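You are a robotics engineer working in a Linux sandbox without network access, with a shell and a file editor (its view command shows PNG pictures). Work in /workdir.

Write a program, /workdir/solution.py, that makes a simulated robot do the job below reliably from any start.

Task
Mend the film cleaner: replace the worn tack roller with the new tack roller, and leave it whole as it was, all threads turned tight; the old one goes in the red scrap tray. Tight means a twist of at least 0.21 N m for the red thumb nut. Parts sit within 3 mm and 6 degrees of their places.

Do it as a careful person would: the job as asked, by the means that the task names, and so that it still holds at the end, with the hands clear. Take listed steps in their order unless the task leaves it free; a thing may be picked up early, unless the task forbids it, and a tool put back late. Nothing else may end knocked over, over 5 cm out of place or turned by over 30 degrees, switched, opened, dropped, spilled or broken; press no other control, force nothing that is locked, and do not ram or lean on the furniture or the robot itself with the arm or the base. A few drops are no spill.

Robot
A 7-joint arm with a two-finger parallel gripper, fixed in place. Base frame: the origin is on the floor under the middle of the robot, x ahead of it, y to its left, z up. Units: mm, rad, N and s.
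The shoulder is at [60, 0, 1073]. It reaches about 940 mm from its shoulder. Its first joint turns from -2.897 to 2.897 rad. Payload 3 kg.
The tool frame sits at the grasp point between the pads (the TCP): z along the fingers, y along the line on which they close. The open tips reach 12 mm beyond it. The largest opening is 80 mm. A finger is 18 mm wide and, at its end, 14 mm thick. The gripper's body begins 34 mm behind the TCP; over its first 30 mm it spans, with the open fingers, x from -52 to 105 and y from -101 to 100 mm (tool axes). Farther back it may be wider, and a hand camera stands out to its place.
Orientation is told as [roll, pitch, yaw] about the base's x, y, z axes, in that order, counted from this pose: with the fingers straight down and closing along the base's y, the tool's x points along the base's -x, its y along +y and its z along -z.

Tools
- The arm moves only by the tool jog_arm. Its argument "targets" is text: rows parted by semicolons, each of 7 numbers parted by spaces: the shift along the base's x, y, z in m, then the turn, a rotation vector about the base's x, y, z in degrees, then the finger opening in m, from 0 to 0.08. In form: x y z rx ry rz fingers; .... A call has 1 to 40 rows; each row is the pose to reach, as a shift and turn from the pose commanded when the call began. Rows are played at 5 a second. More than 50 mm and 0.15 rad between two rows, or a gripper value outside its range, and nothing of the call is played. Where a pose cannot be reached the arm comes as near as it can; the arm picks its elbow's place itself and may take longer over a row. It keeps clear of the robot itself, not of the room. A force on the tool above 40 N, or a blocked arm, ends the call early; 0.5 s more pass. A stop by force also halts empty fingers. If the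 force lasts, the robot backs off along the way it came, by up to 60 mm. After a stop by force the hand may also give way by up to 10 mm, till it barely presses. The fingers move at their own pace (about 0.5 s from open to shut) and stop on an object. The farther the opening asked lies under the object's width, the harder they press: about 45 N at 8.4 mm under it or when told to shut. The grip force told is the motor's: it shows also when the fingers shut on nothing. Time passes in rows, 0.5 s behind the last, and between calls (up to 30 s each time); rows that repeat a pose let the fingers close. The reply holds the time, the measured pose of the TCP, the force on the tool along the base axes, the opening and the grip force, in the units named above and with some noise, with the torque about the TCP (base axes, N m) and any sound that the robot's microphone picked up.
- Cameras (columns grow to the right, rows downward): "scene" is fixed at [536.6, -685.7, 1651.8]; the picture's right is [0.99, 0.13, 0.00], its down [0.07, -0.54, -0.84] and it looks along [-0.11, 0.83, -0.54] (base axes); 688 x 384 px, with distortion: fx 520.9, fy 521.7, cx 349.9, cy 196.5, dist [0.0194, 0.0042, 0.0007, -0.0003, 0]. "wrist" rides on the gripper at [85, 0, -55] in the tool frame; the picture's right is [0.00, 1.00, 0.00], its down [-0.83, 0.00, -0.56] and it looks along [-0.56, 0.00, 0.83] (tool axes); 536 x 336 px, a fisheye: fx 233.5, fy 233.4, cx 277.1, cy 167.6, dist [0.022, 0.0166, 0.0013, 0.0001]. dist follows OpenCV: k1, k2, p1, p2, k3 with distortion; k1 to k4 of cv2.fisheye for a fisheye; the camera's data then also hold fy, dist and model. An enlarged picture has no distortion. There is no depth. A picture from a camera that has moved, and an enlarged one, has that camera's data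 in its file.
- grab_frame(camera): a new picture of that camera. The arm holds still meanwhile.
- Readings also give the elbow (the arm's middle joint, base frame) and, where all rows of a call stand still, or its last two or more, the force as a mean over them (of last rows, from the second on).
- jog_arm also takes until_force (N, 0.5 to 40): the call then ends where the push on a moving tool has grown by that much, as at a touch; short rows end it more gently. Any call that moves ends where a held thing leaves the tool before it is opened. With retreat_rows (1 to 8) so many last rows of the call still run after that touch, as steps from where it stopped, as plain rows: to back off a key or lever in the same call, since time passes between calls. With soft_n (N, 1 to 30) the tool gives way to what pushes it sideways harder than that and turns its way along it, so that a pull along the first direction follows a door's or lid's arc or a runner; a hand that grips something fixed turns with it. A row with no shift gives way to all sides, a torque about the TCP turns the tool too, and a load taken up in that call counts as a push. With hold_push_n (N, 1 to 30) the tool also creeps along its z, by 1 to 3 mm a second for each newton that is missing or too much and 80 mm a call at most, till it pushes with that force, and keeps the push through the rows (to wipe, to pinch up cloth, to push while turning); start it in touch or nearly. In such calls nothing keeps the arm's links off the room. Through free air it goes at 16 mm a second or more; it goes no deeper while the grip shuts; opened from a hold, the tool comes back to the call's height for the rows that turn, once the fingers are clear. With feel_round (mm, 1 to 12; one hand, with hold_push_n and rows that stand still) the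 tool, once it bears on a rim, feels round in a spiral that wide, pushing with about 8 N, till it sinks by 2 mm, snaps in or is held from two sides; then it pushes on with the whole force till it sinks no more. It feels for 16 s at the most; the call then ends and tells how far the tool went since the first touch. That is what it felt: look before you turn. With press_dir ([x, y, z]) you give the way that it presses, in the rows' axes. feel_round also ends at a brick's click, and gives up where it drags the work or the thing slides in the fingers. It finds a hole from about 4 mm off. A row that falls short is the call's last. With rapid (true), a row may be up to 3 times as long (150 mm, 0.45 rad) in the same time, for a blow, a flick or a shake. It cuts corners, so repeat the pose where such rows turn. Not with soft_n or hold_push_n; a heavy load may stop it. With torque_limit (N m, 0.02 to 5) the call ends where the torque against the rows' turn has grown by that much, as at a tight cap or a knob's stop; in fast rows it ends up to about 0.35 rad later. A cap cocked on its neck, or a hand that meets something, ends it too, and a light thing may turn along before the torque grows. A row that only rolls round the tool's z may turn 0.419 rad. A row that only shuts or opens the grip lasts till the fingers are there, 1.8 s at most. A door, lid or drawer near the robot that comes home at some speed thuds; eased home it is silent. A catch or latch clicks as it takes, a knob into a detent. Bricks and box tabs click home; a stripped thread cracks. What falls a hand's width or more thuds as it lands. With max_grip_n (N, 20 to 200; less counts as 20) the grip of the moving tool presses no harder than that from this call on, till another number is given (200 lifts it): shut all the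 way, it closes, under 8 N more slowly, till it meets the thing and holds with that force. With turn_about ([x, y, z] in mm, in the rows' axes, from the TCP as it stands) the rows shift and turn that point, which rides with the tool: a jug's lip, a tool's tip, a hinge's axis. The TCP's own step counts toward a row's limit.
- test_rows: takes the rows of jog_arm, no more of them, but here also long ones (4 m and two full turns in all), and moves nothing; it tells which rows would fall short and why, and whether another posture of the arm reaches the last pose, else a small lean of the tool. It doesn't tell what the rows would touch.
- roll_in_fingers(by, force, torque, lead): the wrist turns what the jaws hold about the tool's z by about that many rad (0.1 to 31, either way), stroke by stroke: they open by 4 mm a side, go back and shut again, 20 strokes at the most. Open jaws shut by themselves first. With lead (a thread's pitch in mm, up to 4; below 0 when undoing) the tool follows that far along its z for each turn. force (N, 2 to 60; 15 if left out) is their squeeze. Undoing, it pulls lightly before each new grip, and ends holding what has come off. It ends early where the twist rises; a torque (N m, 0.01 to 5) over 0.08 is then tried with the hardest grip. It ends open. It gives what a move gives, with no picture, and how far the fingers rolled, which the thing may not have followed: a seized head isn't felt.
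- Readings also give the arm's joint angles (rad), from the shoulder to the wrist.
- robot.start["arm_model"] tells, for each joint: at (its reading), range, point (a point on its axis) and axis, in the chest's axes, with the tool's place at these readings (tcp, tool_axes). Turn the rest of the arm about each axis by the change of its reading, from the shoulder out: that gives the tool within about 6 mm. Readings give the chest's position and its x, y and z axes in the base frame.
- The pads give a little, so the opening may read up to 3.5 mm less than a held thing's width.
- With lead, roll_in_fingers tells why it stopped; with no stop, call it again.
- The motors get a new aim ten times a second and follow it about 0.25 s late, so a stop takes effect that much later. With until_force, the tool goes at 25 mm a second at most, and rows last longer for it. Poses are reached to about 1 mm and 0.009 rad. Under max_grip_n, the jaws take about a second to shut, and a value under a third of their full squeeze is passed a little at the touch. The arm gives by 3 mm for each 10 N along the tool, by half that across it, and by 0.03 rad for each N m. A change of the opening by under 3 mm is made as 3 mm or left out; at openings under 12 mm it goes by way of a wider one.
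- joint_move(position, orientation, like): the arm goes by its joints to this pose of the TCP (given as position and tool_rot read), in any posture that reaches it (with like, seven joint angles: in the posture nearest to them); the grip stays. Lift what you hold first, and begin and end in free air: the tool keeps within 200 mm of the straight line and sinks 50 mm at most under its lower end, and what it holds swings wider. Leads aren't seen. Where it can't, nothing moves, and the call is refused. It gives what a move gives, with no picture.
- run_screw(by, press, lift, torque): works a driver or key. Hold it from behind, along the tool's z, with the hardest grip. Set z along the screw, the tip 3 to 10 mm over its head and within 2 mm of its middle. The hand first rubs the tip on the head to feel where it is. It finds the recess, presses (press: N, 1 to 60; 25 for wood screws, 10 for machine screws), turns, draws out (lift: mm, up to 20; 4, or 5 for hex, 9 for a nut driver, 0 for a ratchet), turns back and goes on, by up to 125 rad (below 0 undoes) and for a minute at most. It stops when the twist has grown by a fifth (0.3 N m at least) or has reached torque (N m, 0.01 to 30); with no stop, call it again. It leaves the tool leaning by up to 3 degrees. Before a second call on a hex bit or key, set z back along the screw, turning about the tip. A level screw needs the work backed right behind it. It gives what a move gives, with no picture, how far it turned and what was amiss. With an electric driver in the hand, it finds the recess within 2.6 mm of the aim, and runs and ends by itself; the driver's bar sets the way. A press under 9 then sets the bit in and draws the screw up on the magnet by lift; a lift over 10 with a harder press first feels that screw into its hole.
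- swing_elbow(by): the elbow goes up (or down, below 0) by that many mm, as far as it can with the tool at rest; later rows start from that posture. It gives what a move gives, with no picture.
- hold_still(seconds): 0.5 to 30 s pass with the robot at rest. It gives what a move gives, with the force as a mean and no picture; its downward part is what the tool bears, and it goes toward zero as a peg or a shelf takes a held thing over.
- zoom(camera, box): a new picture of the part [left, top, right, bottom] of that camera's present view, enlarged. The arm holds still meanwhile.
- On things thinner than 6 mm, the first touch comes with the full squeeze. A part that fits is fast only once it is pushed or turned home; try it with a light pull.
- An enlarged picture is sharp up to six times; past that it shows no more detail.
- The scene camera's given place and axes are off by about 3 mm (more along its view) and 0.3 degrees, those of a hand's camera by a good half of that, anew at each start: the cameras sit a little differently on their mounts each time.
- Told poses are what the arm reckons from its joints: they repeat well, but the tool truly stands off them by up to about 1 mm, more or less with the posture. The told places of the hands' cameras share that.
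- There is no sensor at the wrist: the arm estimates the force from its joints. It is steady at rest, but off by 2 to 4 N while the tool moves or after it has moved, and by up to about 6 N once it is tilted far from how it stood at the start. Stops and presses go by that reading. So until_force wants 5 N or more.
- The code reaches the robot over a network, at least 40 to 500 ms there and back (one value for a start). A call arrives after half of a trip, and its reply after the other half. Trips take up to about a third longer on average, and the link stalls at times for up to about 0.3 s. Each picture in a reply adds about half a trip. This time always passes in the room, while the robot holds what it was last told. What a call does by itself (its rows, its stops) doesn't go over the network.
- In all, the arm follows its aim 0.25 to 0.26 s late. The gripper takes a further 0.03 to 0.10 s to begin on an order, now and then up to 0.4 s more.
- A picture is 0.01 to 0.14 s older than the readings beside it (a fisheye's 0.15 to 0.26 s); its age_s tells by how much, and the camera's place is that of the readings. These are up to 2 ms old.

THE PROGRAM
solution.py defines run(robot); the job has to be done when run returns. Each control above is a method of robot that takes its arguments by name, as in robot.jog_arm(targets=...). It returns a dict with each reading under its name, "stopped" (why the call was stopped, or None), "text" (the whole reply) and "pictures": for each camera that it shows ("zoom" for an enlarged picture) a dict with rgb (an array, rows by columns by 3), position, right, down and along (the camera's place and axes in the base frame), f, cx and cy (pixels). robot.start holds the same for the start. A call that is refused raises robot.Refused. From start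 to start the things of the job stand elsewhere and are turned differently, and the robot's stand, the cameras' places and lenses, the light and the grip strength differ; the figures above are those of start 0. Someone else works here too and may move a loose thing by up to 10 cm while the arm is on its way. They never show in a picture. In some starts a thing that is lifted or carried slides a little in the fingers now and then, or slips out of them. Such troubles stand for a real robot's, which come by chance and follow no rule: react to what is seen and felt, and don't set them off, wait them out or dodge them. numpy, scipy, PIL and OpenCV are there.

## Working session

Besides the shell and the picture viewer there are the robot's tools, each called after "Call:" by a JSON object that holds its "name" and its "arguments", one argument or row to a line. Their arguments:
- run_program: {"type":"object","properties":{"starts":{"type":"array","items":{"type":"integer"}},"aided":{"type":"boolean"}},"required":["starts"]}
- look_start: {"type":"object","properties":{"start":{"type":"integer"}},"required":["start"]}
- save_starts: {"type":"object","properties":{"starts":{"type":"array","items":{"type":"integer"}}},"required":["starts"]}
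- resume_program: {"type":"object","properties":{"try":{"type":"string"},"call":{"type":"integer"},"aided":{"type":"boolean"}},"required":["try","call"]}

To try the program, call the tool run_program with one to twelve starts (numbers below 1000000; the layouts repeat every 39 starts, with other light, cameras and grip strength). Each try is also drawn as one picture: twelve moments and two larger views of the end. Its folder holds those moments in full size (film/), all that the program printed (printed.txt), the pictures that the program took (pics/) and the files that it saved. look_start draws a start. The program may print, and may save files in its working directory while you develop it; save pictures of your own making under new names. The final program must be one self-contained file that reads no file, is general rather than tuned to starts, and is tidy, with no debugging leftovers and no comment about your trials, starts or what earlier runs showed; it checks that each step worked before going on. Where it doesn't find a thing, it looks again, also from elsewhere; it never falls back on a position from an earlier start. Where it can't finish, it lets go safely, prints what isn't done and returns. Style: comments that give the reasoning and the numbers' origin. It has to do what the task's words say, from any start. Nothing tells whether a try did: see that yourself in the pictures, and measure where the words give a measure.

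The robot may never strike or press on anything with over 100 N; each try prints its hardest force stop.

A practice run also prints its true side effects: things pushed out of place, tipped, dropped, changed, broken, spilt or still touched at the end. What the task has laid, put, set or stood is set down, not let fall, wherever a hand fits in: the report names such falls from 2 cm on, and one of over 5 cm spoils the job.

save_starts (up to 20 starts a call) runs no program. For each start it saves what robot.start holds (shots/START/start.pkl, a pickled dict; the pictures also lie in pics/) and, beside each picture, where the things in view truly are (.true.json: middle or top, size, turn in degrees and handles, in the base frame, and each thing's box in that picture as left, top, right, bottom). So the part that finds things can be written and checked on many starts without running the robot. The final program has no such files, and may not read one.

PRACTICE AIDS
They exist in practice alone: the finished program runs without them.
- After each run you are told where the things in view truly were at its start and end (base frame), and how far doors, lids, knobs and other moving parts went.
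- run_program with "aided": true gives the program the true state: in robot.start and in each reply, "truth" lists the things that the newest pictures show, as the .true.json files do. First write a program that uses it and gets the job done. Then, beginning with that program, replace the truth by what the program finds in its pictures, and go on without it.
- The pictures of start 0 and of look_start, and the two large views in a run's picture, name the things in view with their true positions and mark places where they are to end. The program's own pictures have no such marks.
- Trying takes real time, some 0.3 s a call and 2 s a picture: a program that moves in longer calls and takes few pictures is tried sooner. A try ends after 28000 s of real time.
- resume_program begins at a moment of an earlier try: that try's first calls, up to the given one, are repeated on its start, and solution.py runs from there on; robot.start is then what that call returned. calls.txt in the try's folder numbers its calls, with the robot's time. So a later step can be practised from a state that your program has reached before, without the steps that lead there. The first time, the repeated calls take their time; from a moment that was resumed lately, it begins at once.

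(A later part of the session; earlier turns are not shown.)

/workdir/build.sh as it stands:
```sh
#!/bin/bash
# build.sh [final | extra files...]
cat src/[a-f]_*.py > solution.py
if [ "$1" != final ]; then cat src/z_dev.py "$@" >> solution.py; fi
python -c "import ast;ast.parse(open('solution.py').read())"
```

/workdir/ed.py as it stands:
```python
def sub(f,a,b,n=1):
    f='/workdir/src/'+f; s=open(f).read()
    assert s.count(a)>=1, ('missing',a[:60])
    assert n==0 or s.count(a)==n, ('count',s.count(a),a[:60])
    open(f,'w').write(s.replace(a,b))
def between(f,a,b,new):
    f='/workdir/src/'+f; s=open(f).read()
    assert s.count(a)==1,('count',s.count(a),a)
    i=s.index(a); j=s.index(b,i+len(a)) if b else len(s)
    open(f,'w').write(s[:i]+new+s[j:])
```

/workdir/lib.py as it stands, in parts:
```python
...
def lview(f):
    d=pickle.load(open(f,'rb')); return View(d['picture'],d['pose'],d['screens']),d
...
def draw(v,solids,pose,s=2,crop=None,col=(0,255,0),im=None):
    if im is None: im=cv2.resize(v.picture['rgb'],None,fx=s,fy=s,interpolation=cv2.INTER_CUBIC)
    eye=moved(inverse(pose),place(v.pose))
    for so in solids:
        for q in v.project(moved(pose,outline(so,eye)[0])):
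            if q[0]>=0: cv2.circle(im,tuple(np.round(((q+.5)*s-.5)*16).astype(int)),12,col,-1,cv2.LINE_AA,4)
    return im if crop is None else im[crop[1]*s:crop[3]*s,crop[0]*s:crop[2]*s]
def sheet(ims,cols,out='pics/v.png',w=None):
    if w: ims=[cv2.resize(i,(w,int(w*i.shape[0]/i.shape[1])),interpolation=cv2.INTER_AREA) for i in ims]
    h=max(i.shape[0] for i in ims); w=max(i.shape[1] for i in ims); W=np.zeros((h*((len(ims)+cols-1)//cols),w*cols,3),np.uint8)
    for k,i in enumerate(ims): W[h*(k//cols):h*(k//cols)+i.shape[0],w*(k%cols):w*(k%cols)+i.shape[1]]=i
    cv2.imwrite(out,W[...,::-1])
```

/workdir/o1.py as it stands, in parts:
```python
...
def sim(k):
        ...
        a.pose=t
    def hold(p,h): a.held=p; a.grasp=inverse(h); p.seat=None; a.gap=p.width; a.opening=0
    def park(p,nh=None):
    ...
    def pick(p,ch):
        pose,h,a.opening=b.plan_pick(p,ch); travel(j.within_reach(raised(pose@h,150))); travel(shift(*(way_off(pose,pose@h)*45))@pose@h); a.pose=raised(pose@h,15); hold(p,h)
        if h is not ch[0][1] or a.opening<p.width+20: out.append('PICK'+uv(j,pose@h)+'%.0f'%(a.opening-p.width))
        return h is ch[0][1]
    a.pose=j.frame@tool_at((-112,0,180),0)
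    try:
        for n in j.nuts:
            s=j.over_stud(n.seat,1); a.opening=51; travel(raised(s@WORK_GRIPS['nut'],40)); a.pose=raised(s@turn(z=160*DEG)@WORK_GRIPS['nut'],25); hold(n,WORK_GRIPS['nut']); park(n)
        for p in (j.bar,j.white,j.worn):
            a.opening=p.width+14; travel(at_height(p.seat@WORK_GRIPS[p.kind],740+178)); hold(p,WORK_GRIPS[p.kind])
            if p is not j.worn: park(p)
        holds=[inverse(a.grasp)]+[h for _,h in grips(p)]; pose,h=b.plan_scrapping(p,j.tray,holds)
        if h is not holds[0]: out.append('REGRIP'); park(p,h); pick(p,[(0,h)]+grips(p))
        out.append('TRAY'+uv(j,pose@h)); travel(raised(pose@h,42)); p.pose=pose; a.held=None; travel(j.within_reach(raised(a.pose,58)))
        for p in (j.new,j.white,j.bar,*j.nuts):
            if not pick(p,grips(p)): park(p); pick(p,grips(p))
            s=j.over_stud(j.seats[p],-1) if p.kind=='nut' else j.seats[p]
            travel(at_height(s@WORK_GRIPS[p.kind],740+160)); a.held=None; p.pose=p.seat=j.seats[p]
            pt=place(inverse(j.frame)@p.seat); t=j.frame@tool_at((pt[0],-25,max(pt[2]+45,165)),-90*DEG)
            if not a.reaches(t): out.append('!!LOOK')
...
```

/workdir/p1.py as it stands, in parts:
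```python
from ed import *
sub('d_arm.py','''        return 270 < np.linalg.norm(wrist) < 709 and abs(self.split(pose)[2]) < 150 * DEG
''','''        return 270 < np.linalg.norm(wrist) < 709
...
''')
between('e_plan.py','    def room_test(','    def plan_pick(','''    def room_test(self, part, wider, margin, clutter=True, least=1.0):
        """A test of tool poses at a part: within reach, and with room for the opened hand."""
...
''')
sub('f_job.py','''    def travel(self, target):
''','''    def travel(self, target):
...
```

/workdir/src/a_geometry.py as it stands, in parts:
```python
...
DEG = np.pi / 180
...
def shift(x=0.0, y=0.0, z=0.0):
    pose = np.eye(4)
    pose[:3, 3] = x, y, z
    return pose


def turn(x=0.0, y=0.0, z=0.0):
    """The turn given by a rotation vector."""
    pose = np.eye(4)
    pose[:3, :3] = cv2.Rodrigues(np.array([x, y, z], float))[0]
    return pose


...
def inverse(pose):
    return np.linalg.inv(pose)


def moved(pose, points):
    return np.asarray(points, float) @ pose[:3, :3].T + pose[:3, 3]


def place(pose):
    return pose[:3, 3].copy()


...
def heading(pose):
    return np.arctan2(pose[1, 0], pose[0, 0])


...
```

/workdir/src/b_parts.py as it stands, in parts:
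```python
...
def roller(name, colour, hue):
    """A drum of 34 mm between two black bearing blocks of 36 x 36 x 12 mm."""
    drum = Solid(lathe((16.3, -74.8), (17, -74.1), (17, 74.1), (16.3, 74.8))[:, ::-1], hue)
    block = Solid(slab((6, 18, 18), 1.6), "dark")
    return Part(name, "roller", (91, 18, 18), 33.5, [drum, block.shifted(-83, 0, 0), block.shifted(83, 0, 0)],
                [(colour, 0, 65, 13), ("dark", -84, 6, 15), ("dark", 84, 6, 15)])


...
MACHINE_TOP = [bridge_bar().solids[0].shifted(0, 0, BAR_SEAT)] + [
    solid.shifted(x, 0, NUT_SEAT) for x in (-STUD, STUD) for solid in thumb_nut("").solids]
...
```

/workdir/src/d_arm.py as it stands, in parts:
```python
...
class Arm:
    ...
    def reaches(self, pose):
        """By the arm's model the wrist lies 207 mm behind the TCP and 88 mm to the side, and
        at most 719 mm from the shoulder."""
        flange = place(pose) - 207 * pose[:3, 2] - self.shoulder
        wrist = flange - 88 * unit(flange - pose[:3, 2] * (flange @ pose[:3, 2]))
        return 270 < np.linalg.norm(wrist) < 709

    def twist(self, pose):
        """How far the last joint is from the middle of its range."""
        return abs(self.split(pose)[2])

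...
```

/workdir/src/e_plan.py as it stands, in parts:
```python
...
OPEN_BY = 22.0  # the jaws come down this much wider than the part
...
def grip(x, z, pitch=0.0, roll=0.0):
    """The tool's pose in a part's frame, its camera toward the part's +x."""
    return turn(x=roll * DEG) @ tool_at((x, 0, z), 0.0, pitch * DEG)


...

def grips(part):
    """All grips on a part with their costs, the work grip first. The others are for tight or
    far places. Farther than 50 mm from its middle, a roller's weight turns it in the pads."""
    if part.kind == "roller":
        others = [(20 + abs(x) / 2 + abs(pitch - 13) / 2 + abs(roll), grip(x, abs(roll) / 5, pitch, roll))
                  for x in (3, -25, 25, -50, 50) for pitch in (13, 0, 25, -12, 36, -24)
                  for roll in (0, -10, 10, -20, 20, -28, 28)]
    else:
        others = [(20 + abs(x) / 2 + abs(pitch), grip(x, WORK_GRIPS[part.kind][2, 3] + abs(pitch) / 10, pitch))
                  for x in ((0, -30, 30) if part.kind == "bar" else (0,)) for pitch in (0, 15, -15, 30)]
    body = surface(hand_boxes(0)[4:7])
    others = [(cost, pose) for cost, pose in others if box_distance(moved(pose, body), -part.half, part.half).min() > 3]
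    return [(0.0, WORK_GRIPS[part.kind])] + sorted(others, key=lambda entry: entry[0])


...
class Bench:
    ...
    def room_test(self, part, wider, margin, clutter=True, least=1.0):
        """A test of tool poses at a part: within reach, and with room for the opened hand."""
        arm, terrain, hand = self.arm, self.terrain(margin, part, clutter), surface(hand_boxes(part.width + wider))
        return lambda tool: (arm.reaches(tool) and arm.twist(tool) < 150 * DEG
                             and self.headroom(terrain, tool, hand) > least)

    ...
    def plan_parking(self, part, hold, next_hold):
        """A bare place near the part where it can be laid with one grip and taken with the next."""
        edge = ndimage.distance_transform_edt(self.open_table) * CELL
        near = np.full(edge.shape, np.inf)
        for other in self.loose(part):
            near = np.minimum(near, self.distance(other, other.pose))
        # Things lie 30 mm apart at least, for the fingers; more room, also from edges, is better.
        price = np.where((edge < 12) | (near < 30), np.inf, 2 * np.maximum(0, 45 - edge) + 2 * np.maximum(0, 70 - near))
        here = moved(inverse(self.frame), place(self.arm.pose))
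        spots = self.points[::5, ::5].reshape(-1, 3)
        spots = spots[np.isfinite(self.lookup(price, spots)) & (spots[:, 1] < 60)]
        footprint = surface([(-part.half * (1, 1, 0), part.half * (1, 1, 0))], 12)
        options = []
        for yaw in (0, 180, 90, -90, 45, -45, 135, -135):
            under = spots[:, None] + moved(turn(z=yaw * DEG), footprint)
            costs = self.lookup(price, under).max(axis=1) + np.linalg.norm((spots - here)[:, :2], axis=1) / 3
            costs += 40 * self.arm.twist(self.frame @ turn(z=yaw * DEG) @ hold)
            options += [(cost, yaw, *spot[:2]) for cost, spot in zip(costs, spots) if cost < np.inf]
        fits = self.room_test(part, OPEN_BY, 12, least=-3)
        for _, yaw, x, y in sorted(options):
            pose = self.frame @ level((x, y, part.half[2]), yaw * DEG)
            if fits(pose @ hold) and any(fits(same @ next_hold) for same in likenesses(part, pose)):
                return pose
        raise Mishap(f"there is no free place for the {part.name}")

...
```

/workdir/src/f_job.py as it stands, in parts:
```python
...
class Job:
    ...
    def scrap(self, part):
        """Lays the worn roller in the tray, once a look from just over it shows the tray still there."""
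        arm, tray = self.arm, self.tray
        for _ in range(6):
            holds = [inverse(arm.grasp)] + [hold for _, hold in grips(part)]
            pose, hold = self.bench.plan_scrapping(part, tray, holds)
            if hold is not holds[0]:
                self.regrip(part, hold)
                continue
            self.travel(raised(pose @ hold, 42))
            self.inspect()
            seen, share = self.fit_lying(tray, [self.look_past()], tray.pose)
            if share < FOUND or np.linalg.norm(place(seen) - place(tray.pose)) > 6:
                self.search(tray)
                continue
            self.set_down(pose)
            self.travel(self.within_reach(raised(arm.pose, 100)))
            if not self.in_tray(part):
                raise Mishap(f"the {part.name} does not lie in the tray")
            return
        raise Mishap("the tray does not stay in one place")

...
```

```bash
cd /workdir; cat > p2.py <<'E'
from ed import *
sub('d_arm.py','return 270 < np.linalg.norm(wrist) < 709','return 230 < np.linalg.norm(wrist) < 709')
sub('d_arm.py','''        at most 719 mm from the shoulder."""''','''        212 to 719 mm from the shoulder."""''')
between('e_plan.py','        others = [(20 + abs(x) / 2 + abs(pitch - 13) / 2','    else:','''        others = [(20 + abs(x) / 2 + 60 * (abs(x) > 50) + abs(pitch - 13) / 2 + abs(roll),
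                   grip(x, min(abs(roll) / 2, 7.5), pitch, roll))
                  for x in (3, -25, 25, -50, 50, -63, 63) for pitch in (13, 0, 25, -12, 36, -24)
                  for roll in (0, -8, 8, -15, 15, -20, 20)]
''')
sub('e_plan.py','''            costs += 40 * self.arm.twist(self.frame @ turn(z=yaw * DEG) @ hold)
''','''            costs += 30 * (yaw % 180 != 0) + 60 * max(self.arm.twist(self.frame @ turn(z=yaw * DEG) @ hold), 1)
''')
sub('e_plan.py','''        fits = self.room_test(part, OPEN_BY, 12, least=-3)
''','''        fits = self.room_test(part, OPEN_BY, 12, least=-3)
''')
sub('e_plan.py','''        here = moved(inverse(self.frame), place(self.arm.pose))
''','''        # Close to the robot the arm is cramped.
        shoulder = moved(inverse(self.frame), self.arm.shoulder)[:2]
        price += 2 * np.maximum(0, 350 - np.linalg.norm(self.grid - shoulder, axis=-1))
        here = moved(inverse(self.frame), place(self.arm.pose))
''')
E
python p2.py; sed -i "s/hold(p,h)$/hold(p,h)/; s/if h is not ch\[0\]\[1\] or a.opening<p.width+20: out.append('PICK'+uv(j,pose@h)+'%.0f'%(a.opening-p.width))/if h is not ch[0][1]: out.append('PICK'+uv(j,pose@h))/" o1.py; python o1.py 7 22 31 37 2 0 1 27 26; ./build.sh
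```

```text
7 sh(7 -687) (-210 -75 y0) (120 -150 y0) (-105 -180 y0) (300 -120 y0) TRAY[292 30 r0 p-13 y-0] PICK[-379 61 r9 p-25 y54] (-390 -90 y0)
22 sh(115 -520) (-210 -75 y0) (60 -150 y0) (-165 -180 y0) (-405 -75 y0) REGRIP (285 -180 y0) TRAY[197 57 r0 p-13 y-89]
31 sh(-93 -737) (-105 -150 y0) (120 -150 y0) (30 -225 y0) (300 -120 y0) REGRIP (-390 -30 y0) PICK[-387 -30 r0 p-13 y-0] TRAY[293 35 r28 p-12 y-6] PICK[-208 -60 r0 p-13 y80] (-375 -45 y0)
37 sh(-85 -670) (-120 -150 y0) (75 -165 y0) (-345 -180 y0) (255 -195 y0) REGRIP (-60 -225 y0) TRAY[204 60 r0 p0 y-92]
2 sh(108 -738) (-120 -150 y0) (120 -150 y0) (-345 -180 y0) (300 -120 y0) TRAY[293 30 r0 p-13 y-0] PICK[-271 -17 r-0 p-13 y97] (-60 -225 y0)
0 sh(57 -637) (-210 -75 y0) (120 -150 y0) (-105 -180 y0) (300 -120 y0) TRAY[293 31 r0 p-13 y-0]
1 sh(57 -737) (-120 -150 y0) (120 -150 y0) (30 -225 y0) (300 -120 y0) TRAY[293 21 r0 p-13 y-0]
27 sh(57 -738) (-120 -150 y0) (60 -165 y0) (-345 -150 y0) (225 -195 y0) REGRIP (-75 -225 y0) TRAY[202 -8 r-33 p0 y-90] PICK[-259 7 r-0 p12 y-32] (-255 -225 y0)
26 sh(-143 -537) (-210 -75 y0) (120 -150 y0) (-90 -180 y0) (300 -120 y0) TRAY[293 30 r0 p-13 y-0]
```

```bash
cd /workdir; cat > p3.py <<'E'
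from ed import *
sub('e_plan.py','def grips(part):','def grips(part, rolls=(0, -8, 8, -15, 15, -20, 20)):')
sub('e_plan.py','''for pitch in (13, 0, 25, -12, 36, -24)
                  for roll in (0, -8, 8, -15, 15, -20, 20)]''','''for pitch in (13, 0, 25, -12, 36, -24) for roll in rolls]''')
sub('f_job.py','[hold for _, hold in grips(part)]','[hold for _, hold in grips(part, rolls=(0,))]')
E
python p3.py; sed -i "s/\[h for _,h in grips(p)\]/[h for _,h in grips(p,(0,))]/" o1.py; python o1.py 31 27; ./build.sh
```

```text
31 sh(-93 -737) (-105 -150 y0) (120 -150 y0) (30 -225 y0) (300 -120 y0) REGRIP (-390 -60 y0) TRAY[240 30 r12 p-13 y-3] PICK[-208 -60 r0 p-13 y80] (-375 -45 y0)
27 sh(57 -738) (-120 -150 y0) (60 -165 y0) (-345 -150 y0) (225 -195 y0) REGRIP (-75 -225 y0) TRAY[207 -55 r0 p-13 y90] PICK[-259 7 r-0 p12 y-32] (-255 -225 y0)
```

Call:
{"name": "run_program", "arguments": {
  "starts": [0,2,7,22,27,31,47,52],
  "aided": true
}}

```text
start 0: the program ran to its end; ended at 729 s after 169 calls; force stops 0; side effects: none; picture: runs/022_start0/film.png
truly, at the start (base frame, mm): new tack roller middle [142.0, 724.0, 758.0], turned -160.0 degrees; white adhesive roll middle [470.0, 491.0, 837.0], turned -45.0 degrees; yellow bridge bar middle [470.0, 491.0, 862.0], turned -45.0 degrees; red thumb nut middle [391.0, 571.0, 877.0], turned -45.0 degrees; red thumb nut middle [549.0, 412.0, 877.0], turned -45.0 degrees; worn tack roller middle [470.0, 491.0, 801.0], turned -45.0 degrees; red scrap tray top [697.0, 308.0, 744.0], turned -45.0 degrees
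truly, at the end (base frame, mm): new tack roller middle [142.0, 724.0, 758.0], turned -160.0 degrees; white adhesive roll middle [587.0, 205.0, 758.0], turned -45.0 degrees; yellow bridge bar middle [265.0, 443.0, 746.0], turned -45.0 degrees; red thumb nut middle [290.0, 672.0, 749.0], turned 131.0 degrees; red thumb nut middle [439.0, 310.0, 749.0], turned 159.0 degrees; worn tack roller middle [695.0, 304.0, 762.0], turned -45.0 degrees; red scrap tray top [697.0, 308.0, 744.0], turned -45.0 degrees; leaflet middle [685.0, 622.0, 873.0], turned -37.0 degrees
Done: take off the left thumb nut.
Done: take off the right thumb nut.
Done: take off the bridge bar.
Done: take off the white adhesive roll.
Trying again: the worn tack roller does not lie in the tray.
Trying again: the hand has no room at the worn tack roller.
Trying again: the hand has no room at the worn tack roller.
Trying again: the hand has no room at the worn tack roller.
Trying again: the hand has no room at the worn tack roller.
Trying again: the hand has no room at the worn tack roller.
Stopped: the worn tack roller could not be brought to its place. Not done: lay the worn tack roller in the tray; put in the new tack roller; put in the white adhesive roll; put in the bridge bar; tighten the left thumb nut; tighten the right thumb nut.

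start 2: the program ran to its end; ended at 673 s after 149 calls; force stops 0; side effects: none; picture: runs/022_start2/film.png
truly, at the start (base frame, mm): new tack roller middle [318.0, 797.0, 758.0], turned -128.0 degrees; white adhesive roll middle [506.0, 598.0, 837.0], turned -45.0 degrees; yellow bridge bar middle [506.0, 598.0, 862.0], turned -45.0 degrees; red thumb nut middle [426.0, 677.0, 877.0], turned -45.0 degrees; red thumb nut middle [585.0, 518.0, 877.0], turned -45.0 degrees; worn tack roller middle [506.0, 598.0, 801.0], turned -45.0 degrees; red scrap tray top [732.0, 414.0, 744.0], turned -45.0 degrees
truly, at the end (base frame, mm): new tack roller middle [318.0, 797.0, 758.0], turned -128.0 degrees; white adhesive roll middle [135.0, 715.0, 758.0], turned -45.0 degrees; yellow bridge bar middle [398.0, 430.0, 746.0], turned -45.0 degrees; red thumb nut middle [283.0, 608.0, 749.0], turned 120.0 degrees; red thumb nut middle [569.0, 364.0, 749.0], turned 142.0 degrees; worn tack roller middle [723.0, 405.0, 762.0], turned -45.0 degrees; red scrap tray top [732.0, 414.0, 744.0], turned -45.0 degrees
Done: take off the left thumb nut.
Done: take off the right thumb nut.
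Done: take off the bridge bar.
Done: take off the white adhesive roll.
Trying again: the worn tack roller does not lie in the tray.
Trying again: the hand has no room at the worn tack roller.
Trying again: the hand has no room at the worn tack roller.
Trying again: the hand has no room at the worn tack roller.
Trying again: the hand has no room at the worn tack roller.
Trying again: the hand has no room at the worn tack roller.
Stopped: the worn tack roller could not be brought to its place. Not done: lay the worn tack roller in the tray; put in the new tack roller; put in the white adhesive roll; put in the bridge bar; tighten the left thumb nut; tighten the right thumb nut.

start 7: the program ran to its end; ended at 770 s after 187 calls; force stops 0; side effects: none; picture: runs/022_start7/film.png
truly, at the start (base frame, mm): new tack roller middle [340.0, 808.0, 758.0], turned -167.0 degrees; white adhesive roll middle [541.0, 491.0, 837.0], turned -45.0 degrees; yellow bridge bar middle [541.0, 491.0, 862.0], turned -45.0 degrees; red thumb nut middle [462.0, 571.0, 877.0], turned -45.0 degrees; red thumb nut middle [620.0, 412.0, 877.0], turned -45.0 degrees; worn tack roller middle [541.0, 491.0, 801.0], turned -45.0 degrees; red scrap tray top [767.0, 308.0, 744.0], turned -45.0 degrees
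truly, at the end (base frame, mm): new tack roller middle [340.0, 808.0, 758.0], turned -167.0 degrees; white adhesive roll middle [191.0, 588.0, 758.0], turned -45.0 degrees; yellow bridge bar middle [399.0, 378.0, 746.0], turned -45.0 degrees; red thumb nut middle [329.0, 598.0, 749.0], turned 131.0 degrees; red thumb nut middle [583.0, 259.0, 749.0], turned -146.0 degrees; worn tack roller middle [766.0, 308.0, 762.0], turned -44.0 degrees; red scrap tray top [769.0, 306.0, 744.0], turned -45.0 degrees
Done: take off the left thumb nut.
Trying again: the right thumb nut is not in the fingers.
Done: take off the right thumb nut.
Done: take off the bridge bar.
Done: take off the white adhesive roll.
Trying again: the worn tack roller does not lie in the tray.
Trying again: the hand has no room at the worn tack roller.
Trying again: the hand has no room at the worn tack roller.
Trying again: the hand has no room at the worn tack roller.
Trying again: the hand has no room at the worn tack roller.
Trying again: the hand has no room at the worn tack roller.
Stopped: the worn tack roller could not be brought to its place. Not done: lay the worn tack roller in the tray; put in the new tack roller; put in the white adhesive roll; put in the bridge bar; tighten the left thumb nut; tighten the right thumb nut.

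start 22: the program ran to its end; ended at 274 s after 70 calls; force stops 0; side effects: fc nut is still touched; picture: runs/022_start22/film.png
truly, at the start (base frame, mm): new tack roller middle [672.0, 444.0, 758.0], turned 42.0 degrees; white adhesive roll middle [580.0, 115.0, 837.0], turned -90.0 degrees; yellow bridge bar middle [580.0, 115.0, 862.0], turned -90.0 degrees; red thumb nut middle [580.0, 227.0, 877.0], turned -90.0 degrees; red thumb nut middle [580.0, 3.0, 877.0], turned -90.0 degrees; worn tack roller middle [580.0, 115.0, 801.0], turned -90.0 degrees; red scrap tray top [587.0, -83.0, 748.0], turned -179.0 degrees
truly, at the end (base frame, mm): new tack roller middle [672.0, 444.0, 758.0], turned 42.0 degrees; white adhesive roll middle [580.0, 115.0, 837.0], turned -90.0 degrees; yellow bridge bar middle [580.0, 115.0, 862.0], turned -90.0 degrees; red thumb nut middle [526.0, 279.0, 933.0], turned 32.0 degrees; red thumb nut middle [580.0, 3.0, 877.0], turned -90.0 degrees; worn tack roller middle [580.0, 115.0, 801.0], turned -90.0 degrees; red scrap tray top [587.0, -83.0, 748.0], turned -179.0 degrees; red scrap tray middle [587.0, -84.0, 759.0], turned -179.0 degrees; leaflet middle [878.0, 80.0, 873.0], turned -99.0 degrees
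Trying again: the arm does not reach the place.
Trying again: the arm does not reach the place.
Trying again: the arm does not reach the place.
Trying again: the arm does not reach the place.
Trying again: the arm does not reach the place.
Trying again: the arm does not reach the place.
Stopped: the left thumb nut could not be brought to its place. Not done: take off the left thumb nut; take off the right thumb nut; take off the bridge bar; take off the white adhesive roll; lay the worn tack roller in the tray; put in the new tack roller; put in the white adhesive roll; put in the bridge bar; tighten the left thumb nut; tighten the right thumb nut.

start 27: the program ran to its end; ended at 2346 s after 719 calls; force stops 0; side effects: none; picture: runs/022_start27/film.png
truly, at the start (base frame, mm): new tack roller middle [362.0, 753.0, 758.0], turned 103.0 degrees; white adhesive roll middle [541.0, 562.0, 837.0], turned -45.0 degrees; yellow bridge bar middle [541.0, 562.0, 862.0], turned -45.0 degrees; red thumb nut middle [462.0, 641.0, 877.0], turned -45.0 degrees; red thumb nut middle [620.0, 483.0, 877.0], turned -45.0 degrees; worn tack roller middle [541.0, 562.0, 801.0], turned -45.0 degrees; red scrap tray top [684.0, 412.0, 747.0], turned -135.0 degrees
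truly, at the end (base frame, mm): new tack roller middle [362.0, 753.0, 758.0], turned 103.0 degrees; white adhesive roll middle [212.0, 722.0, 758.0], turned -45.0 degrees; yellow bridge bar middle [747.0, 258.0, 746.0], turned -135.0 degrees; red thumb nut middle [319.0, 574.0, 749.0], turned 121.0 degrees; red thumb nut middle [478.0, 392.0, 749.0], turned 150.0 degrees; worn tack roller middle [298.0, 489.0, 758.0], turned -45.0 degrees; red scrap tray top [684.0, 412.0, 747.0], turned -135.0 degrees; red scrap tray middle [684.0, 412.0, 759.0], turned -135.0 degrees
Done: take off the left thumb nut.
Done: take off the right thumb nut.
Done: take off the bridge bar.
Done: take off the white adhesive roll.
Trying again: the worn tack roller does not stay in one place.
Trying again: the worn tack roller does not stay in one place.
Trying again: the worn tack roller does not stay in one place.
Trying again: the worn tack roller does not stay in one place.
Trying again: the worn tack roller does not stay in one place.
Trying again: the hand has no room at the worn tack roller.
Stopped: the worn tack roller could not be brought to its place. Not done: lay the worn tack roller in the tray; put in the new tack roller; put in the white adhesive roll; put in the bridge bar; tighten the left thumb nut; tighten the right thumb nut.

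start 31: the program ran to its end; ended at 24 s after 13 calls; force stops 0; side effects: none; picture: runs/022_start31/film.png
truly, at the start (base frame, mm): new tack roller middle [478.0, 575.0, 758.0], turned -145.0 degrees; white adhesive roll middle [647.0, 456.0, 837.0], turned -45.0 degrees; yellow bridge bar middle [647.0, 456.0, 862.0], turned -45.0 degrees; red thumb nut middle [568.0, 535.0, 877.0], turned -45.0 degrees; red thumb nut middle [726.0, 377.0, 877.0], turned -45.0 degrees; worn tack roller middle [647.0, 456.0, 801.0], turned -45.0 degrees; red scrap tray top [873.0, 272.0, 744.0], turned -45.0 degrees
truly, at the end (base frame, mm): new tack roller middle [478.0, 575.0, 758.0], turned -145.0 degrees; white adhesive roll middle [647.0, 456.0, 837.0], turned -45.0 degrees; yellow bridge bar middle [647.0, 456.0, 862.0], turned -45.0 degrees; red thumb nut middle [568.0, 535.0, 877.0], turned -45.0 degrees; red thumb nut middle [726.0, 377.0, 877.0], turned -45.0 degrees; worn tack roller middle [647.0, 456.0, 801.0], turned -45.0 degrees; red scrap tray top [873.0, 272.0, 744.0], turned -45.0 degrees; red scrap tray middle [873.0, 272.0, 755.0], turned -45.0 degrees; test lever middle [975.0, 134.0, 759.0], turned -43.0 degrees; test lever middle [1011.0, 98.0, 759.0], turned -47.0 degrees
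Stopped: the machine is not where it seemed to be. Not done: take off the left thumb nut; take off the right thumb nut; take off the bridge bar; take off the white adhesive roll; lay the worn tack roller in the tray; put in the new tack roller; put in the white adhesive roll; put in the bridge bar; tighten the left thumb nut; tighten the right thumb nut.

start 47: the program ran to its end; ended at 1031 s after 285 calls; force stops 0; side effects: none; picture: runs/022_start47/film.png
truly, at the start (base frame, mm): new tack roller middle [293.0, 495.0, 758.0], turned -77.0 degrees; white adhesive roll middle [576.0, 385.0, 837.0], turned -45.0 degrees; yellow bridge bar middle [576.0, 385.0, 862.0], turned -45.0 degrees; red thumb nut middle [497.0, 465.0, 877.0], turned -45.0 degrees; red thumb nut middle [655.0, 306.0, 877.0], turned -45.0 degrees; worn tack roller middle [576.0, 385.0, 801.0], turned -45.0 degrees; red scrap tray top [803.0, 202.0, 744.0], turned -45.0 degrees
truly, at the end (base frame, mm): new tack roller middle [293.0, 495.0, 758.0], turned -77.0 degrees; white adhesive roll middle [291.0, 715.0, 758.0], turned -45.0 degrees; yellow bridge bar middle [427.0, 259.0, 746.0], turned -45.0 degrees; red thumb nut middle [418.0, 589.0, 749.0], turned 149.0 degrees; red thumb nut middle [598.0, 174.0, 749.0], turned 161.0 degrees; worn tack roller middle [806.0, 199.0, 762.0], turned -45.0 degrees; red scrap tray top [806.0, 200.0, 744.0], turned -45.0 degrees; leaflet middle [710.0, 612.0, 873.0], turned -56.0 degrees
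Done: take off the left thumb nut.
Done: take off the right thumb nut.
Done: take off the bridge bar.
Done: take off the white adhesive roll.
Trying again: the worn tack roller does not lie in the tray.
Trying again: the worn tack roller does not stay in one place.
Trying again: the worn tack roller does not lie in the tray.
Trying again: the hand has no room at the worn tack roller.
Trying again: the hand has no room at the worn tack roller.
Trying again: the hand has no room at the worn tack roller.
Stopped: the worn tack roller could not be brought to its place. Not done: lay the worn tack roller in the tray; put in the new tack roller; put in the white adhesive roll; put in the bridge bar; tighten the left thumb nut; tighten the right thumb nut.

start 52: the program ran to its end; ended at 1030 s after 279 calls; force stops 0; side effects: none; picture: runs/022_start52/film.png
truly, at the start (base frame, mm): new tack roller middle [177.0, 604.0, 758.0], turned -40.0 degrees; white adhesive roll middle [470.0, 491.0, 837.0], turned -45.0 degrees; yellow bridge bar middle [470.0, 491.0, 862.0], turned -45.0 degrees; red thumb nut middle [391.0, 571.0, 877.0], turned -45.0 degrees; red thumb nut middle [549.0, 412.0, 877.0], turned -45.0 degrees; worn tack roller middle [470.0, 491.0, 801.0], turned -45.0 degrees; red scrap tray top [697.0, 308.0, 744.0], turned -45.0 degrees
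truly, at the end (base frame, mm): new tack roller middle [177.0, 604.0, 758.0], turned -40.0 degrees; white adhesive roll middle [512.0, 152.0, 758.0], turned -45.0 degrees; yellow bridge bar middle [321.0, 365.0, 746.0], turned -45.0 degrees; red thumb nut middle [311.0, 693.0, 749.0], turned 131.0 degrees; red thumb nut middle [502.0, 269.0, 749.0], turned 160.0 degrees; worn tack roller middle [697.0, 306.0, 762.0], turned -45.0 degrees; red scrap tray top [697.0, 307.0, 744.0], turned -45.0 degrees
Done: take off the left thumb nut.
Done: take off the right thumb nut.
Done: take off the bridge bar.
Done: take off the white adhesive roll.
Trying again: the worn tack roller does not lie in the tray.
Trying again: the worn tack roller is nowhere to be seen.
Trying again: the worn tack roller is nowhere to be seen.
Trying again: the worn tack roller is nowhere to be seen.
Trying again: the worn tack roller is nowhere to be seen.
Trying again: the worn tack roller is nowhere to be seen.
Stopped: the worn tack roller could not be brought to its place. Not done: lay the worn tack roller in the tray; put in the new tack roller; put in the white adhesive roll; put in the bridge bar; tighten the left thumb nut; tighten the right thumb nut.
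```

```bash
cd /workdir; grep -h -B1 "in_tray" runs/022*/log.txt | cut -c1-200; echo; sed -n 6,30p runs/022_start22/log.txt | cut -c1-300; echo; grep -A22 "===== right" runs/022_start7/log.txt | cut -c1-260; grep -i "fell\|fall\|drop" runs/022_start7/printed.txt; grep -m1 -A16 "pick worn" runs/022_start27/log.txt | cut -c1-200
```

```text
  659.3 #144   spot scrap tray True (290.8 30.8 14.9|r0.2 p-0.0 y-0.1) 1.0 ['T(290 31 15 y-0 t0)']
  659.3 #144  in_tray worn tack roller False (292.6 27.5 17.7|r0.2 p-7.7 y0.6) 0.39 ['T(291 26 22 y-0 t0)']
--
  658.9 #145   spot scrap tray True (291.7 30.6 14.4|r0.2 p-0.2 y0.0) 1.0 ['T(290 30 16 y-0 t0)']
  658.9 #145  in_tray worn tack roller False (292.8 18.2 20.9|r0.3 p-9.2 y-0.3) 0.33 ['T(290 17 23 y-0 t0)']
--
  684.1 #152   spot scrap tray True (293.7 30.8 14.3|r0.2 p-0.1 y0.1) 1.0 ['T(292 31 16 y0 t0)']
  684.1 #152  in_tray worn tack roller False (292.6 29.9 21.3|r0.2 p-8.8 y-0.4) 0.6 ['T(289 31 23 y0 t0)']
--
  952.0 #259   spot scrap tray True (293.1 31.3 14.6|r-0.5 p-0.1 y0.1) 1.0 ['T(292 32 16 y0 t0)']
  952.0 #259  in_tray worn tack roller False (294.9 30.7 20.3|r-0.5 p-7.2 y0.2) 0.51 ['T(293 31 23 y0 t0)']
--
  674.7 #151   spot scrap tray True (290.9 31.3 15.4|r0.4 p0.2 y-0.1) 0.99 ['T(291 29 14 y-0 t0)']
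  674.7 #151  in_tray worn tack roller False (292.0 29.7 17.6|r0.4 p-6.8 y0.1) 0.35 ['T(292 28 21 y-0 t0)']
--
  696.7 #161   spot scrap tray True (293.0 30.0 14.4|r-0.6 p0.0 y-0.0) 1.0 ['T(293 30 15 y-0 t0)']
  696.7 #161  in_tray worn tack roller False (290.4 29.0 21.4|r-0.6 p-8.2 y0.6) 0.61 ['T(290 29 22 y1 t0)']

   59.0 #37 ===== left thumb nut
   59.0 #37 unscrew left thumb nut
   59.0 #37  route 3 182 (-112.0 -0.0 182.5|r0.0 p0.0 y-101.4)
   69.4 #43  settle (-112.3 0.1 182.5|r-0.1 p-0.3 y-101.2) want (-112.0 -0.0 182.5|r0.0 p0.0 y-101.4) j3 -0.271
   74.2 #45  > roll_in_fingers {'by': -31, 'force': 20, 'lead': -1.25}  [] [0.4, -0.1, 0.0] 44.7 -17.104 z 886.3 j3,7 [0.799, -3.597]  141.4
  141.4 #46  > roll_in_fingers {'by': -31, 'force': 20, 'lead': -1.25}  [] [-0.6, -0.3, 0.1] 44.7 -15.708 z 890.0 j3,7 [0.859, -3.578]  214.9
  214.9 #47  > roll_in_fingers {'by': -31, 'force': 20, 'lead': -1.25} it has come off its thread and is still held [] [1.1, 0.0, 0.3] 28.8 -6.283 z 896.2 j3,7 [0.869, -3.588]  246.1
  247.5 #48  close_on left thumb nut 28.6 42.4 (-112.3 -0.4 155.7|r0.5 p-0.1 y159.0)
  252.1 #51  inspect True part (-111.4 0.1 164.2|r0.0 p0.0 y-101.4) raw (-111.4 0.3 164.2|r0.0 p0.0 y-101.4) 0.85 hold [-0.2 -0.7  6.7] tool (-112.1 0.4 170.9|r0.5 p-0.1 y159.0) ['T(-112 -0 164 y84 t1)', 'T(112 -0 137 y0 t0)']
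  252.1 #51 park left thumb nut
  252.1 #52  > swing_elbow {'by': 150}  ['out of reach, approached as far as the arm can: row 1'] [0.4, -0.8, 0.2] 28.6  z 911.4 j3,7 [0.862, -3.63] t: 253.4 253.4
  253.4 #52  route 3 181 (-225.2 -105.7 40.2|r0.5 p-0.1 y-99.7)
  253.4 #53  > jog_arm {}  ['out of reach, approached as far as the arm can: row 10 (row 10: joint 2, 7 at its end (1 is at the shoulder); short by 3.0 mm and 0.07 rad)'] [0.3, -0.1, 1.8] 28.6  z 921.6 j3,7 [1.763, -3.643]  256.4
  256.4 #53  !! park the arm does not reach the place
  256.4 #53 get_clear
  257.7 #54 park left thumb nut
  257.7 #55  > swing_elbow {'by': 150}  ['out of reach, approached as far as the arm can: row 1'] [1.9, -0.6, -2.2] 28.6  z 940.4 j3,7 [1.742, -3.643] t: 258.7 258.7
  258.7 #55  route 3 181 (-225.2 -105.7 40.2|r0.5 p-0.1 y-99.7)
  258.7 #56  > jog_arm {}  ['out of reach, approached as far as the arm can: row 4 (row 4: joint 2, 7 at its end (1 is at the shoulder); short by 7.0 mm and 0.122 rad)'] [1.3, -0.2, -1.0] 28.6  z 940.4 j3,7 [1.801, -3.641]  260.1
  260.1 #56  !! park the arm does not reach the place
  260.1 #56 get_clear
  260.1 #56 park left thumb nut
  260.1 #57  > swing_elbow {'by': 150}  ['out of reach, approached as far as the arm can: row 1'] [0.3, -0.7, -0.5] 28.6  z 940.5 j3,7 [1.782, -3.641] t: 261.1 261.1
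  261.1 #57  route 3 181 (-225.2 -105.7 40.2|r0.5 p-0.1 y-99.7)
  261.1 #58  > jog_arm {}  ['out of reach, approached as far as the arm can: row 3 (row 3: joint 7 at its end (1 is at the shoulder); short by 3.0 mm and 0.052 rad)'] [0.7, -1.5, 0.5] 28.6  z 939.9 j3,7 [1.78, -3.643]  262.4

  294.0 #58 ===== right thumb nut
  294.0 #58 unscrew right thumb nut
  294.0 #58  route 3 178 (112.0 0.0 182.5|r0.0 p0.0 y-133.7)
  299.5 #59  settle (112.3 0.2 182.2|r-0.1 p0.0 y-133.7) want (112.0 0.0 182.5|r0.0 p0.0 y-133.7) j3 -0.271
  304.2 #61  > roll_in_fingers {'by': -31, 'force': 20, 'lead': -1.25}  [] [0.2, -1.3, -0.3] 44.8 -16.947 z 888.1 j3,7 [0.738, -3.417]  378.7
  378.7 #62  > roll_in_fingers {'by': -31, 'force': 20, 'lead': -1.25}  [] [-0.1, -0.7, 0.6] 44.5 -15.708 z 891.9 j3,7 [0.794, -3.409]  453.0
  453.0 #63  > roll_in_fingers {'by': -31, 'force': 20, 'lead': -1.25} it has come off its thread and is still held [] [-0.2, 0.4, -0.6] 28.5 -6.283 z 899.0 j3,7 [0.803, -3.405]  484.6
  486.1 #64  close_on right thumb nut 28.2 40.8 (111.8 -0.3 159.1|r0.9 p-0.6 y116.2)
  491.1 #67  inspect True part (111.3 -0.1 164.8|r0.0 p0.0 y-133.7) raw (111.6 0.0 164.8|r0.0 p0.0 y-133.7) 1.0 hold [-0.   0.3  9. ] tool (111.6 -0.3 173.8|r0.9 p-0.6 y116.2) ['T(-225 -74 9 y176 t0)', 'T(113 -0 164 y71 t2)']
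  491.1 #67 park right thumb nut
  491.1 #68  > swing_elbow {'by': 150}  ['out of reach, approached as far as the arm can: row 1'] [0.4, -0.7, -0.8] 28.2  z 914.2 j3,7 [0.452, -3.578] t: 493.1 493.1
  493.1 #68  route 3 184 (180.0 -134.7 42.5|r0.9 p-0.6 y-110.1)
  501.9 #70  > jog_arm {} stopped in row 14: the held thing left the tool [] [0.4, -0.6, 1.3] 0.0  z 787.2 j3,7 [-0.157, -0.049]  505.3
  505.3 #70  !! park the right thumb nut is not in the fingers
  505.3 #70 get_clear
  512.2 #71 recover right thumb nut
  512.2 #71  route 3 200 (179.3 -135.2 220.0|r0.9 p-0.6 y-109.8)
  515.0 #74   fit_lying (181.4 -132.5 8.4|r0.0 p0.0 y-0.5) 1.0
  515.0 #74  spot right thumb nut True (181.4 -132.5 8.4|r0.0 p0.0 y-0.5) 1.0 ['T(-225 -74 9 y176 t0)', 'T(182 -132 9 y205 t0)']
  515.0 #74 pick right thumb nut 
  515.0 #74  plan_pick (181.4 -132.5 14.4|r0.0 p0.0 y-60.5) 51.2
  515.0 #74  route 3 164 (181.4 -132.5 164.4|r0.0 p0.0 y-60.5)
  520.3 #77   fit_lying (181.2 -132.1 8.4|r0.0 p0.0 y6.5) 1.0
  712.2 #153  pick worn tack roller 
  712.2 #153   plan_pick (-110.2 -224.3 18.1|r0.0 p0.0 y0.0) 55.5
  712.2 #153   route 3 162 (-110.2 -224.3 168.1|r0.0 p0.0 y0.0)
  717.1 #156    fit_lying (-77.9 -253.4 18.9|r0.0 p0.0 y158.6) 0.3
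  717.1 #156    fit_lying (-168.4 -135.1 18.0|r0.0 p0.0 y103.6) 0.11
  717.1 #156    fit_lying (-8.0 -346.6 17.9|r0.0 p0.0 y102.1) 0.08
  717.1 #156    fit_lying (-114.3 -157.0 8.2|r0.0 p0.0 y62.3) 0.29
  717.1 #156   spot worn tack roller False False 0.29 ['T(-61 -225 18 y0 t0)']
  717.1 #156   search worn tack roller
  717.1 #156    route 3 182 (-0.0 -40.0 330.0|r0.0 p-15.0 y-90.0)
  725.6 #159     fit_lying (-219.4 -188.5 17.7|r0.0 p0.0 y115.6) 0.25
  725.6 #159     fit_lying (-62.5 -222.2 13.4|r0.0 p0.0 y2.7) 0.51
  725.6 #159     fit_lying (74.6 -150.6 39.4|r0.0 p0.0 y42.9) 0.29
  725.6 #159     fit_lying (142.8 -181.7 -5.2|r0.0 p0.0 y86.7) 0.15
  725.6 #159    spot worn tack roller False False 0.15 ['T(-61 -225 18 y0 t0)']
  725.6 #159    route 3 330 (-235.1 -94.6 330.0|r0.0 p-15.0 y-90.0)
  732.8 #162     fit_lying (-113.4 -133.7 18.0|r0.0 p0.0 y114.1) 0.19
```

```bash
cd /workdir; cat > m2.py <<'E'
from lib import *
R=roller('r','white','any')
ims=[]
for run,n,p in ((0,144,(291,26,22)),(52,161,(290,29,22)),(27,156,(-61,-225,18)),(27,159,(-61,-225,18)),(47,151,(292,28,22)),(27,152,(-61,-225,18))):
    v,d=lview(f'runs/022_start{run}/v{n:04d}.pkl')
    ims.append(draw(v,[],d['frame']@shift(*(p or (0,0,0))),2,(90,0,460,336)))
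sheet(ims,3,w=600)
E
python m2.py; head -5 runs/022_start31/log.txt | cut -c1-200; ls runs/022_start31
```

```text
   23.6 #13  !! measure_machine the machine is not where it seemed to be
   23.6 #13 end; real 14 cpu 1
calls.txt
film
film.png
log.txt
pics
printed.txt
solution.py
v0004.pkl
v0007.pkl
v0010.pkl
v0013.pklTraceback (most recent call last):
  File "/workdir/m2.py", line 5, in <module>
    v,d=lview(f'runs/022_start{run}/v{n:04d}.pkl')
        ~~~~~^^^^^^^^^^^^^^^^^^^^^^^^^^^^^^^^^^^^^
  File "/workdir/lib.py", line 5, in lview
    d=pickle.load(open(f,'rb')); return View(d['picture'],d['pose'],d['screens']),d
                  ~~~~^^^^^^^^
FileNotFoundError: [Errno 2] No such file or directory: 'runs/022_start52/v0161.pkl'
```

View /workdir/pics/v.png

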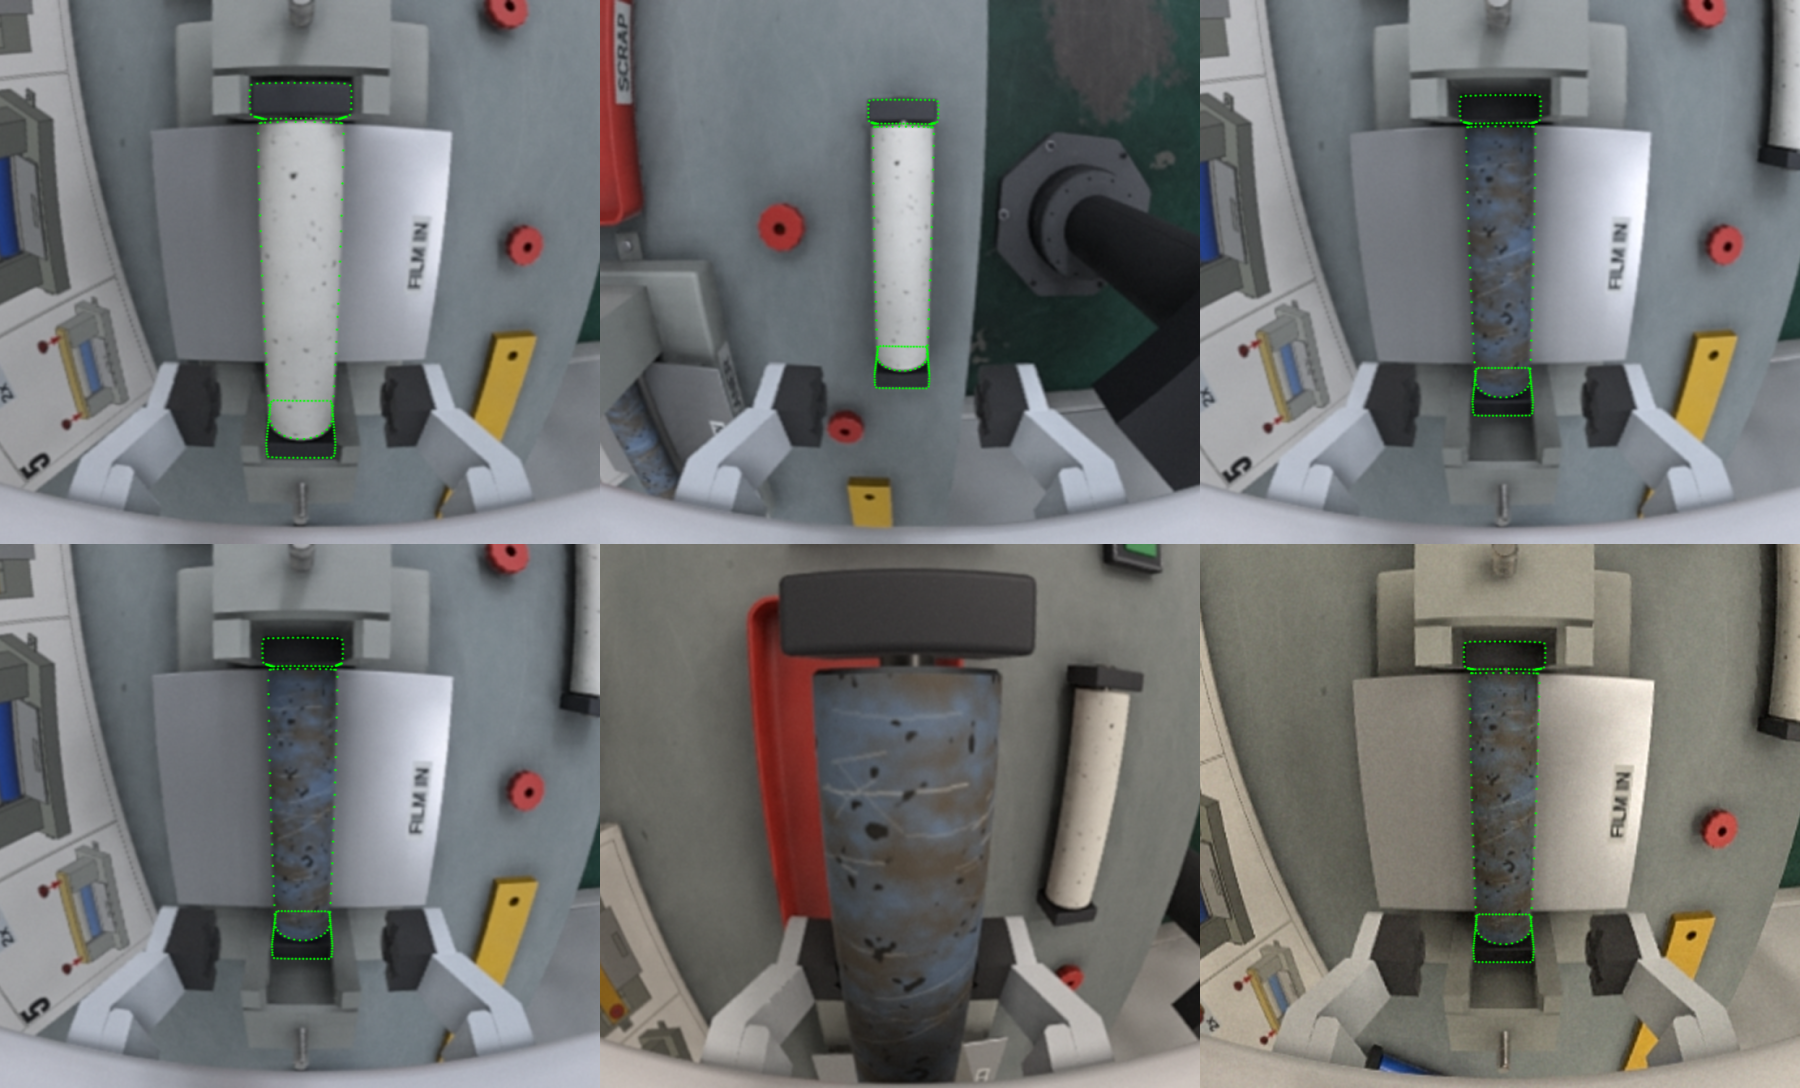

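```bash
cd /workdir; cat > m2.py <<'E'
from lib import *
ims=[]
for run,n in ((0,144),(52,151),(27,156),(27,159),(31,7),(31,10),(31,13),(31,4)):
    v,d=lview(f'runs/022_start{run}/v{n:04d}.pkl')
    ims.append(draw(v,MACHINE_TOP if run==31 and d['frame'] is not None else [],d['frame'] if d['frame'] is not None else np.eye(4),2,(60,0,490,336)))
    if run==31 and d['frame'] is not None: print(place(d['frame']),heading(d['frame'])/DEG)
sheet(ims,4,w=450)
E
python m2.py
```

```text
[642.95 449.61 744.81] -45.06893538382167
[647.69 454.71 744.9 ] -44.50326064431144
[648.1  455.34 745.66] -44.682400709190205
```

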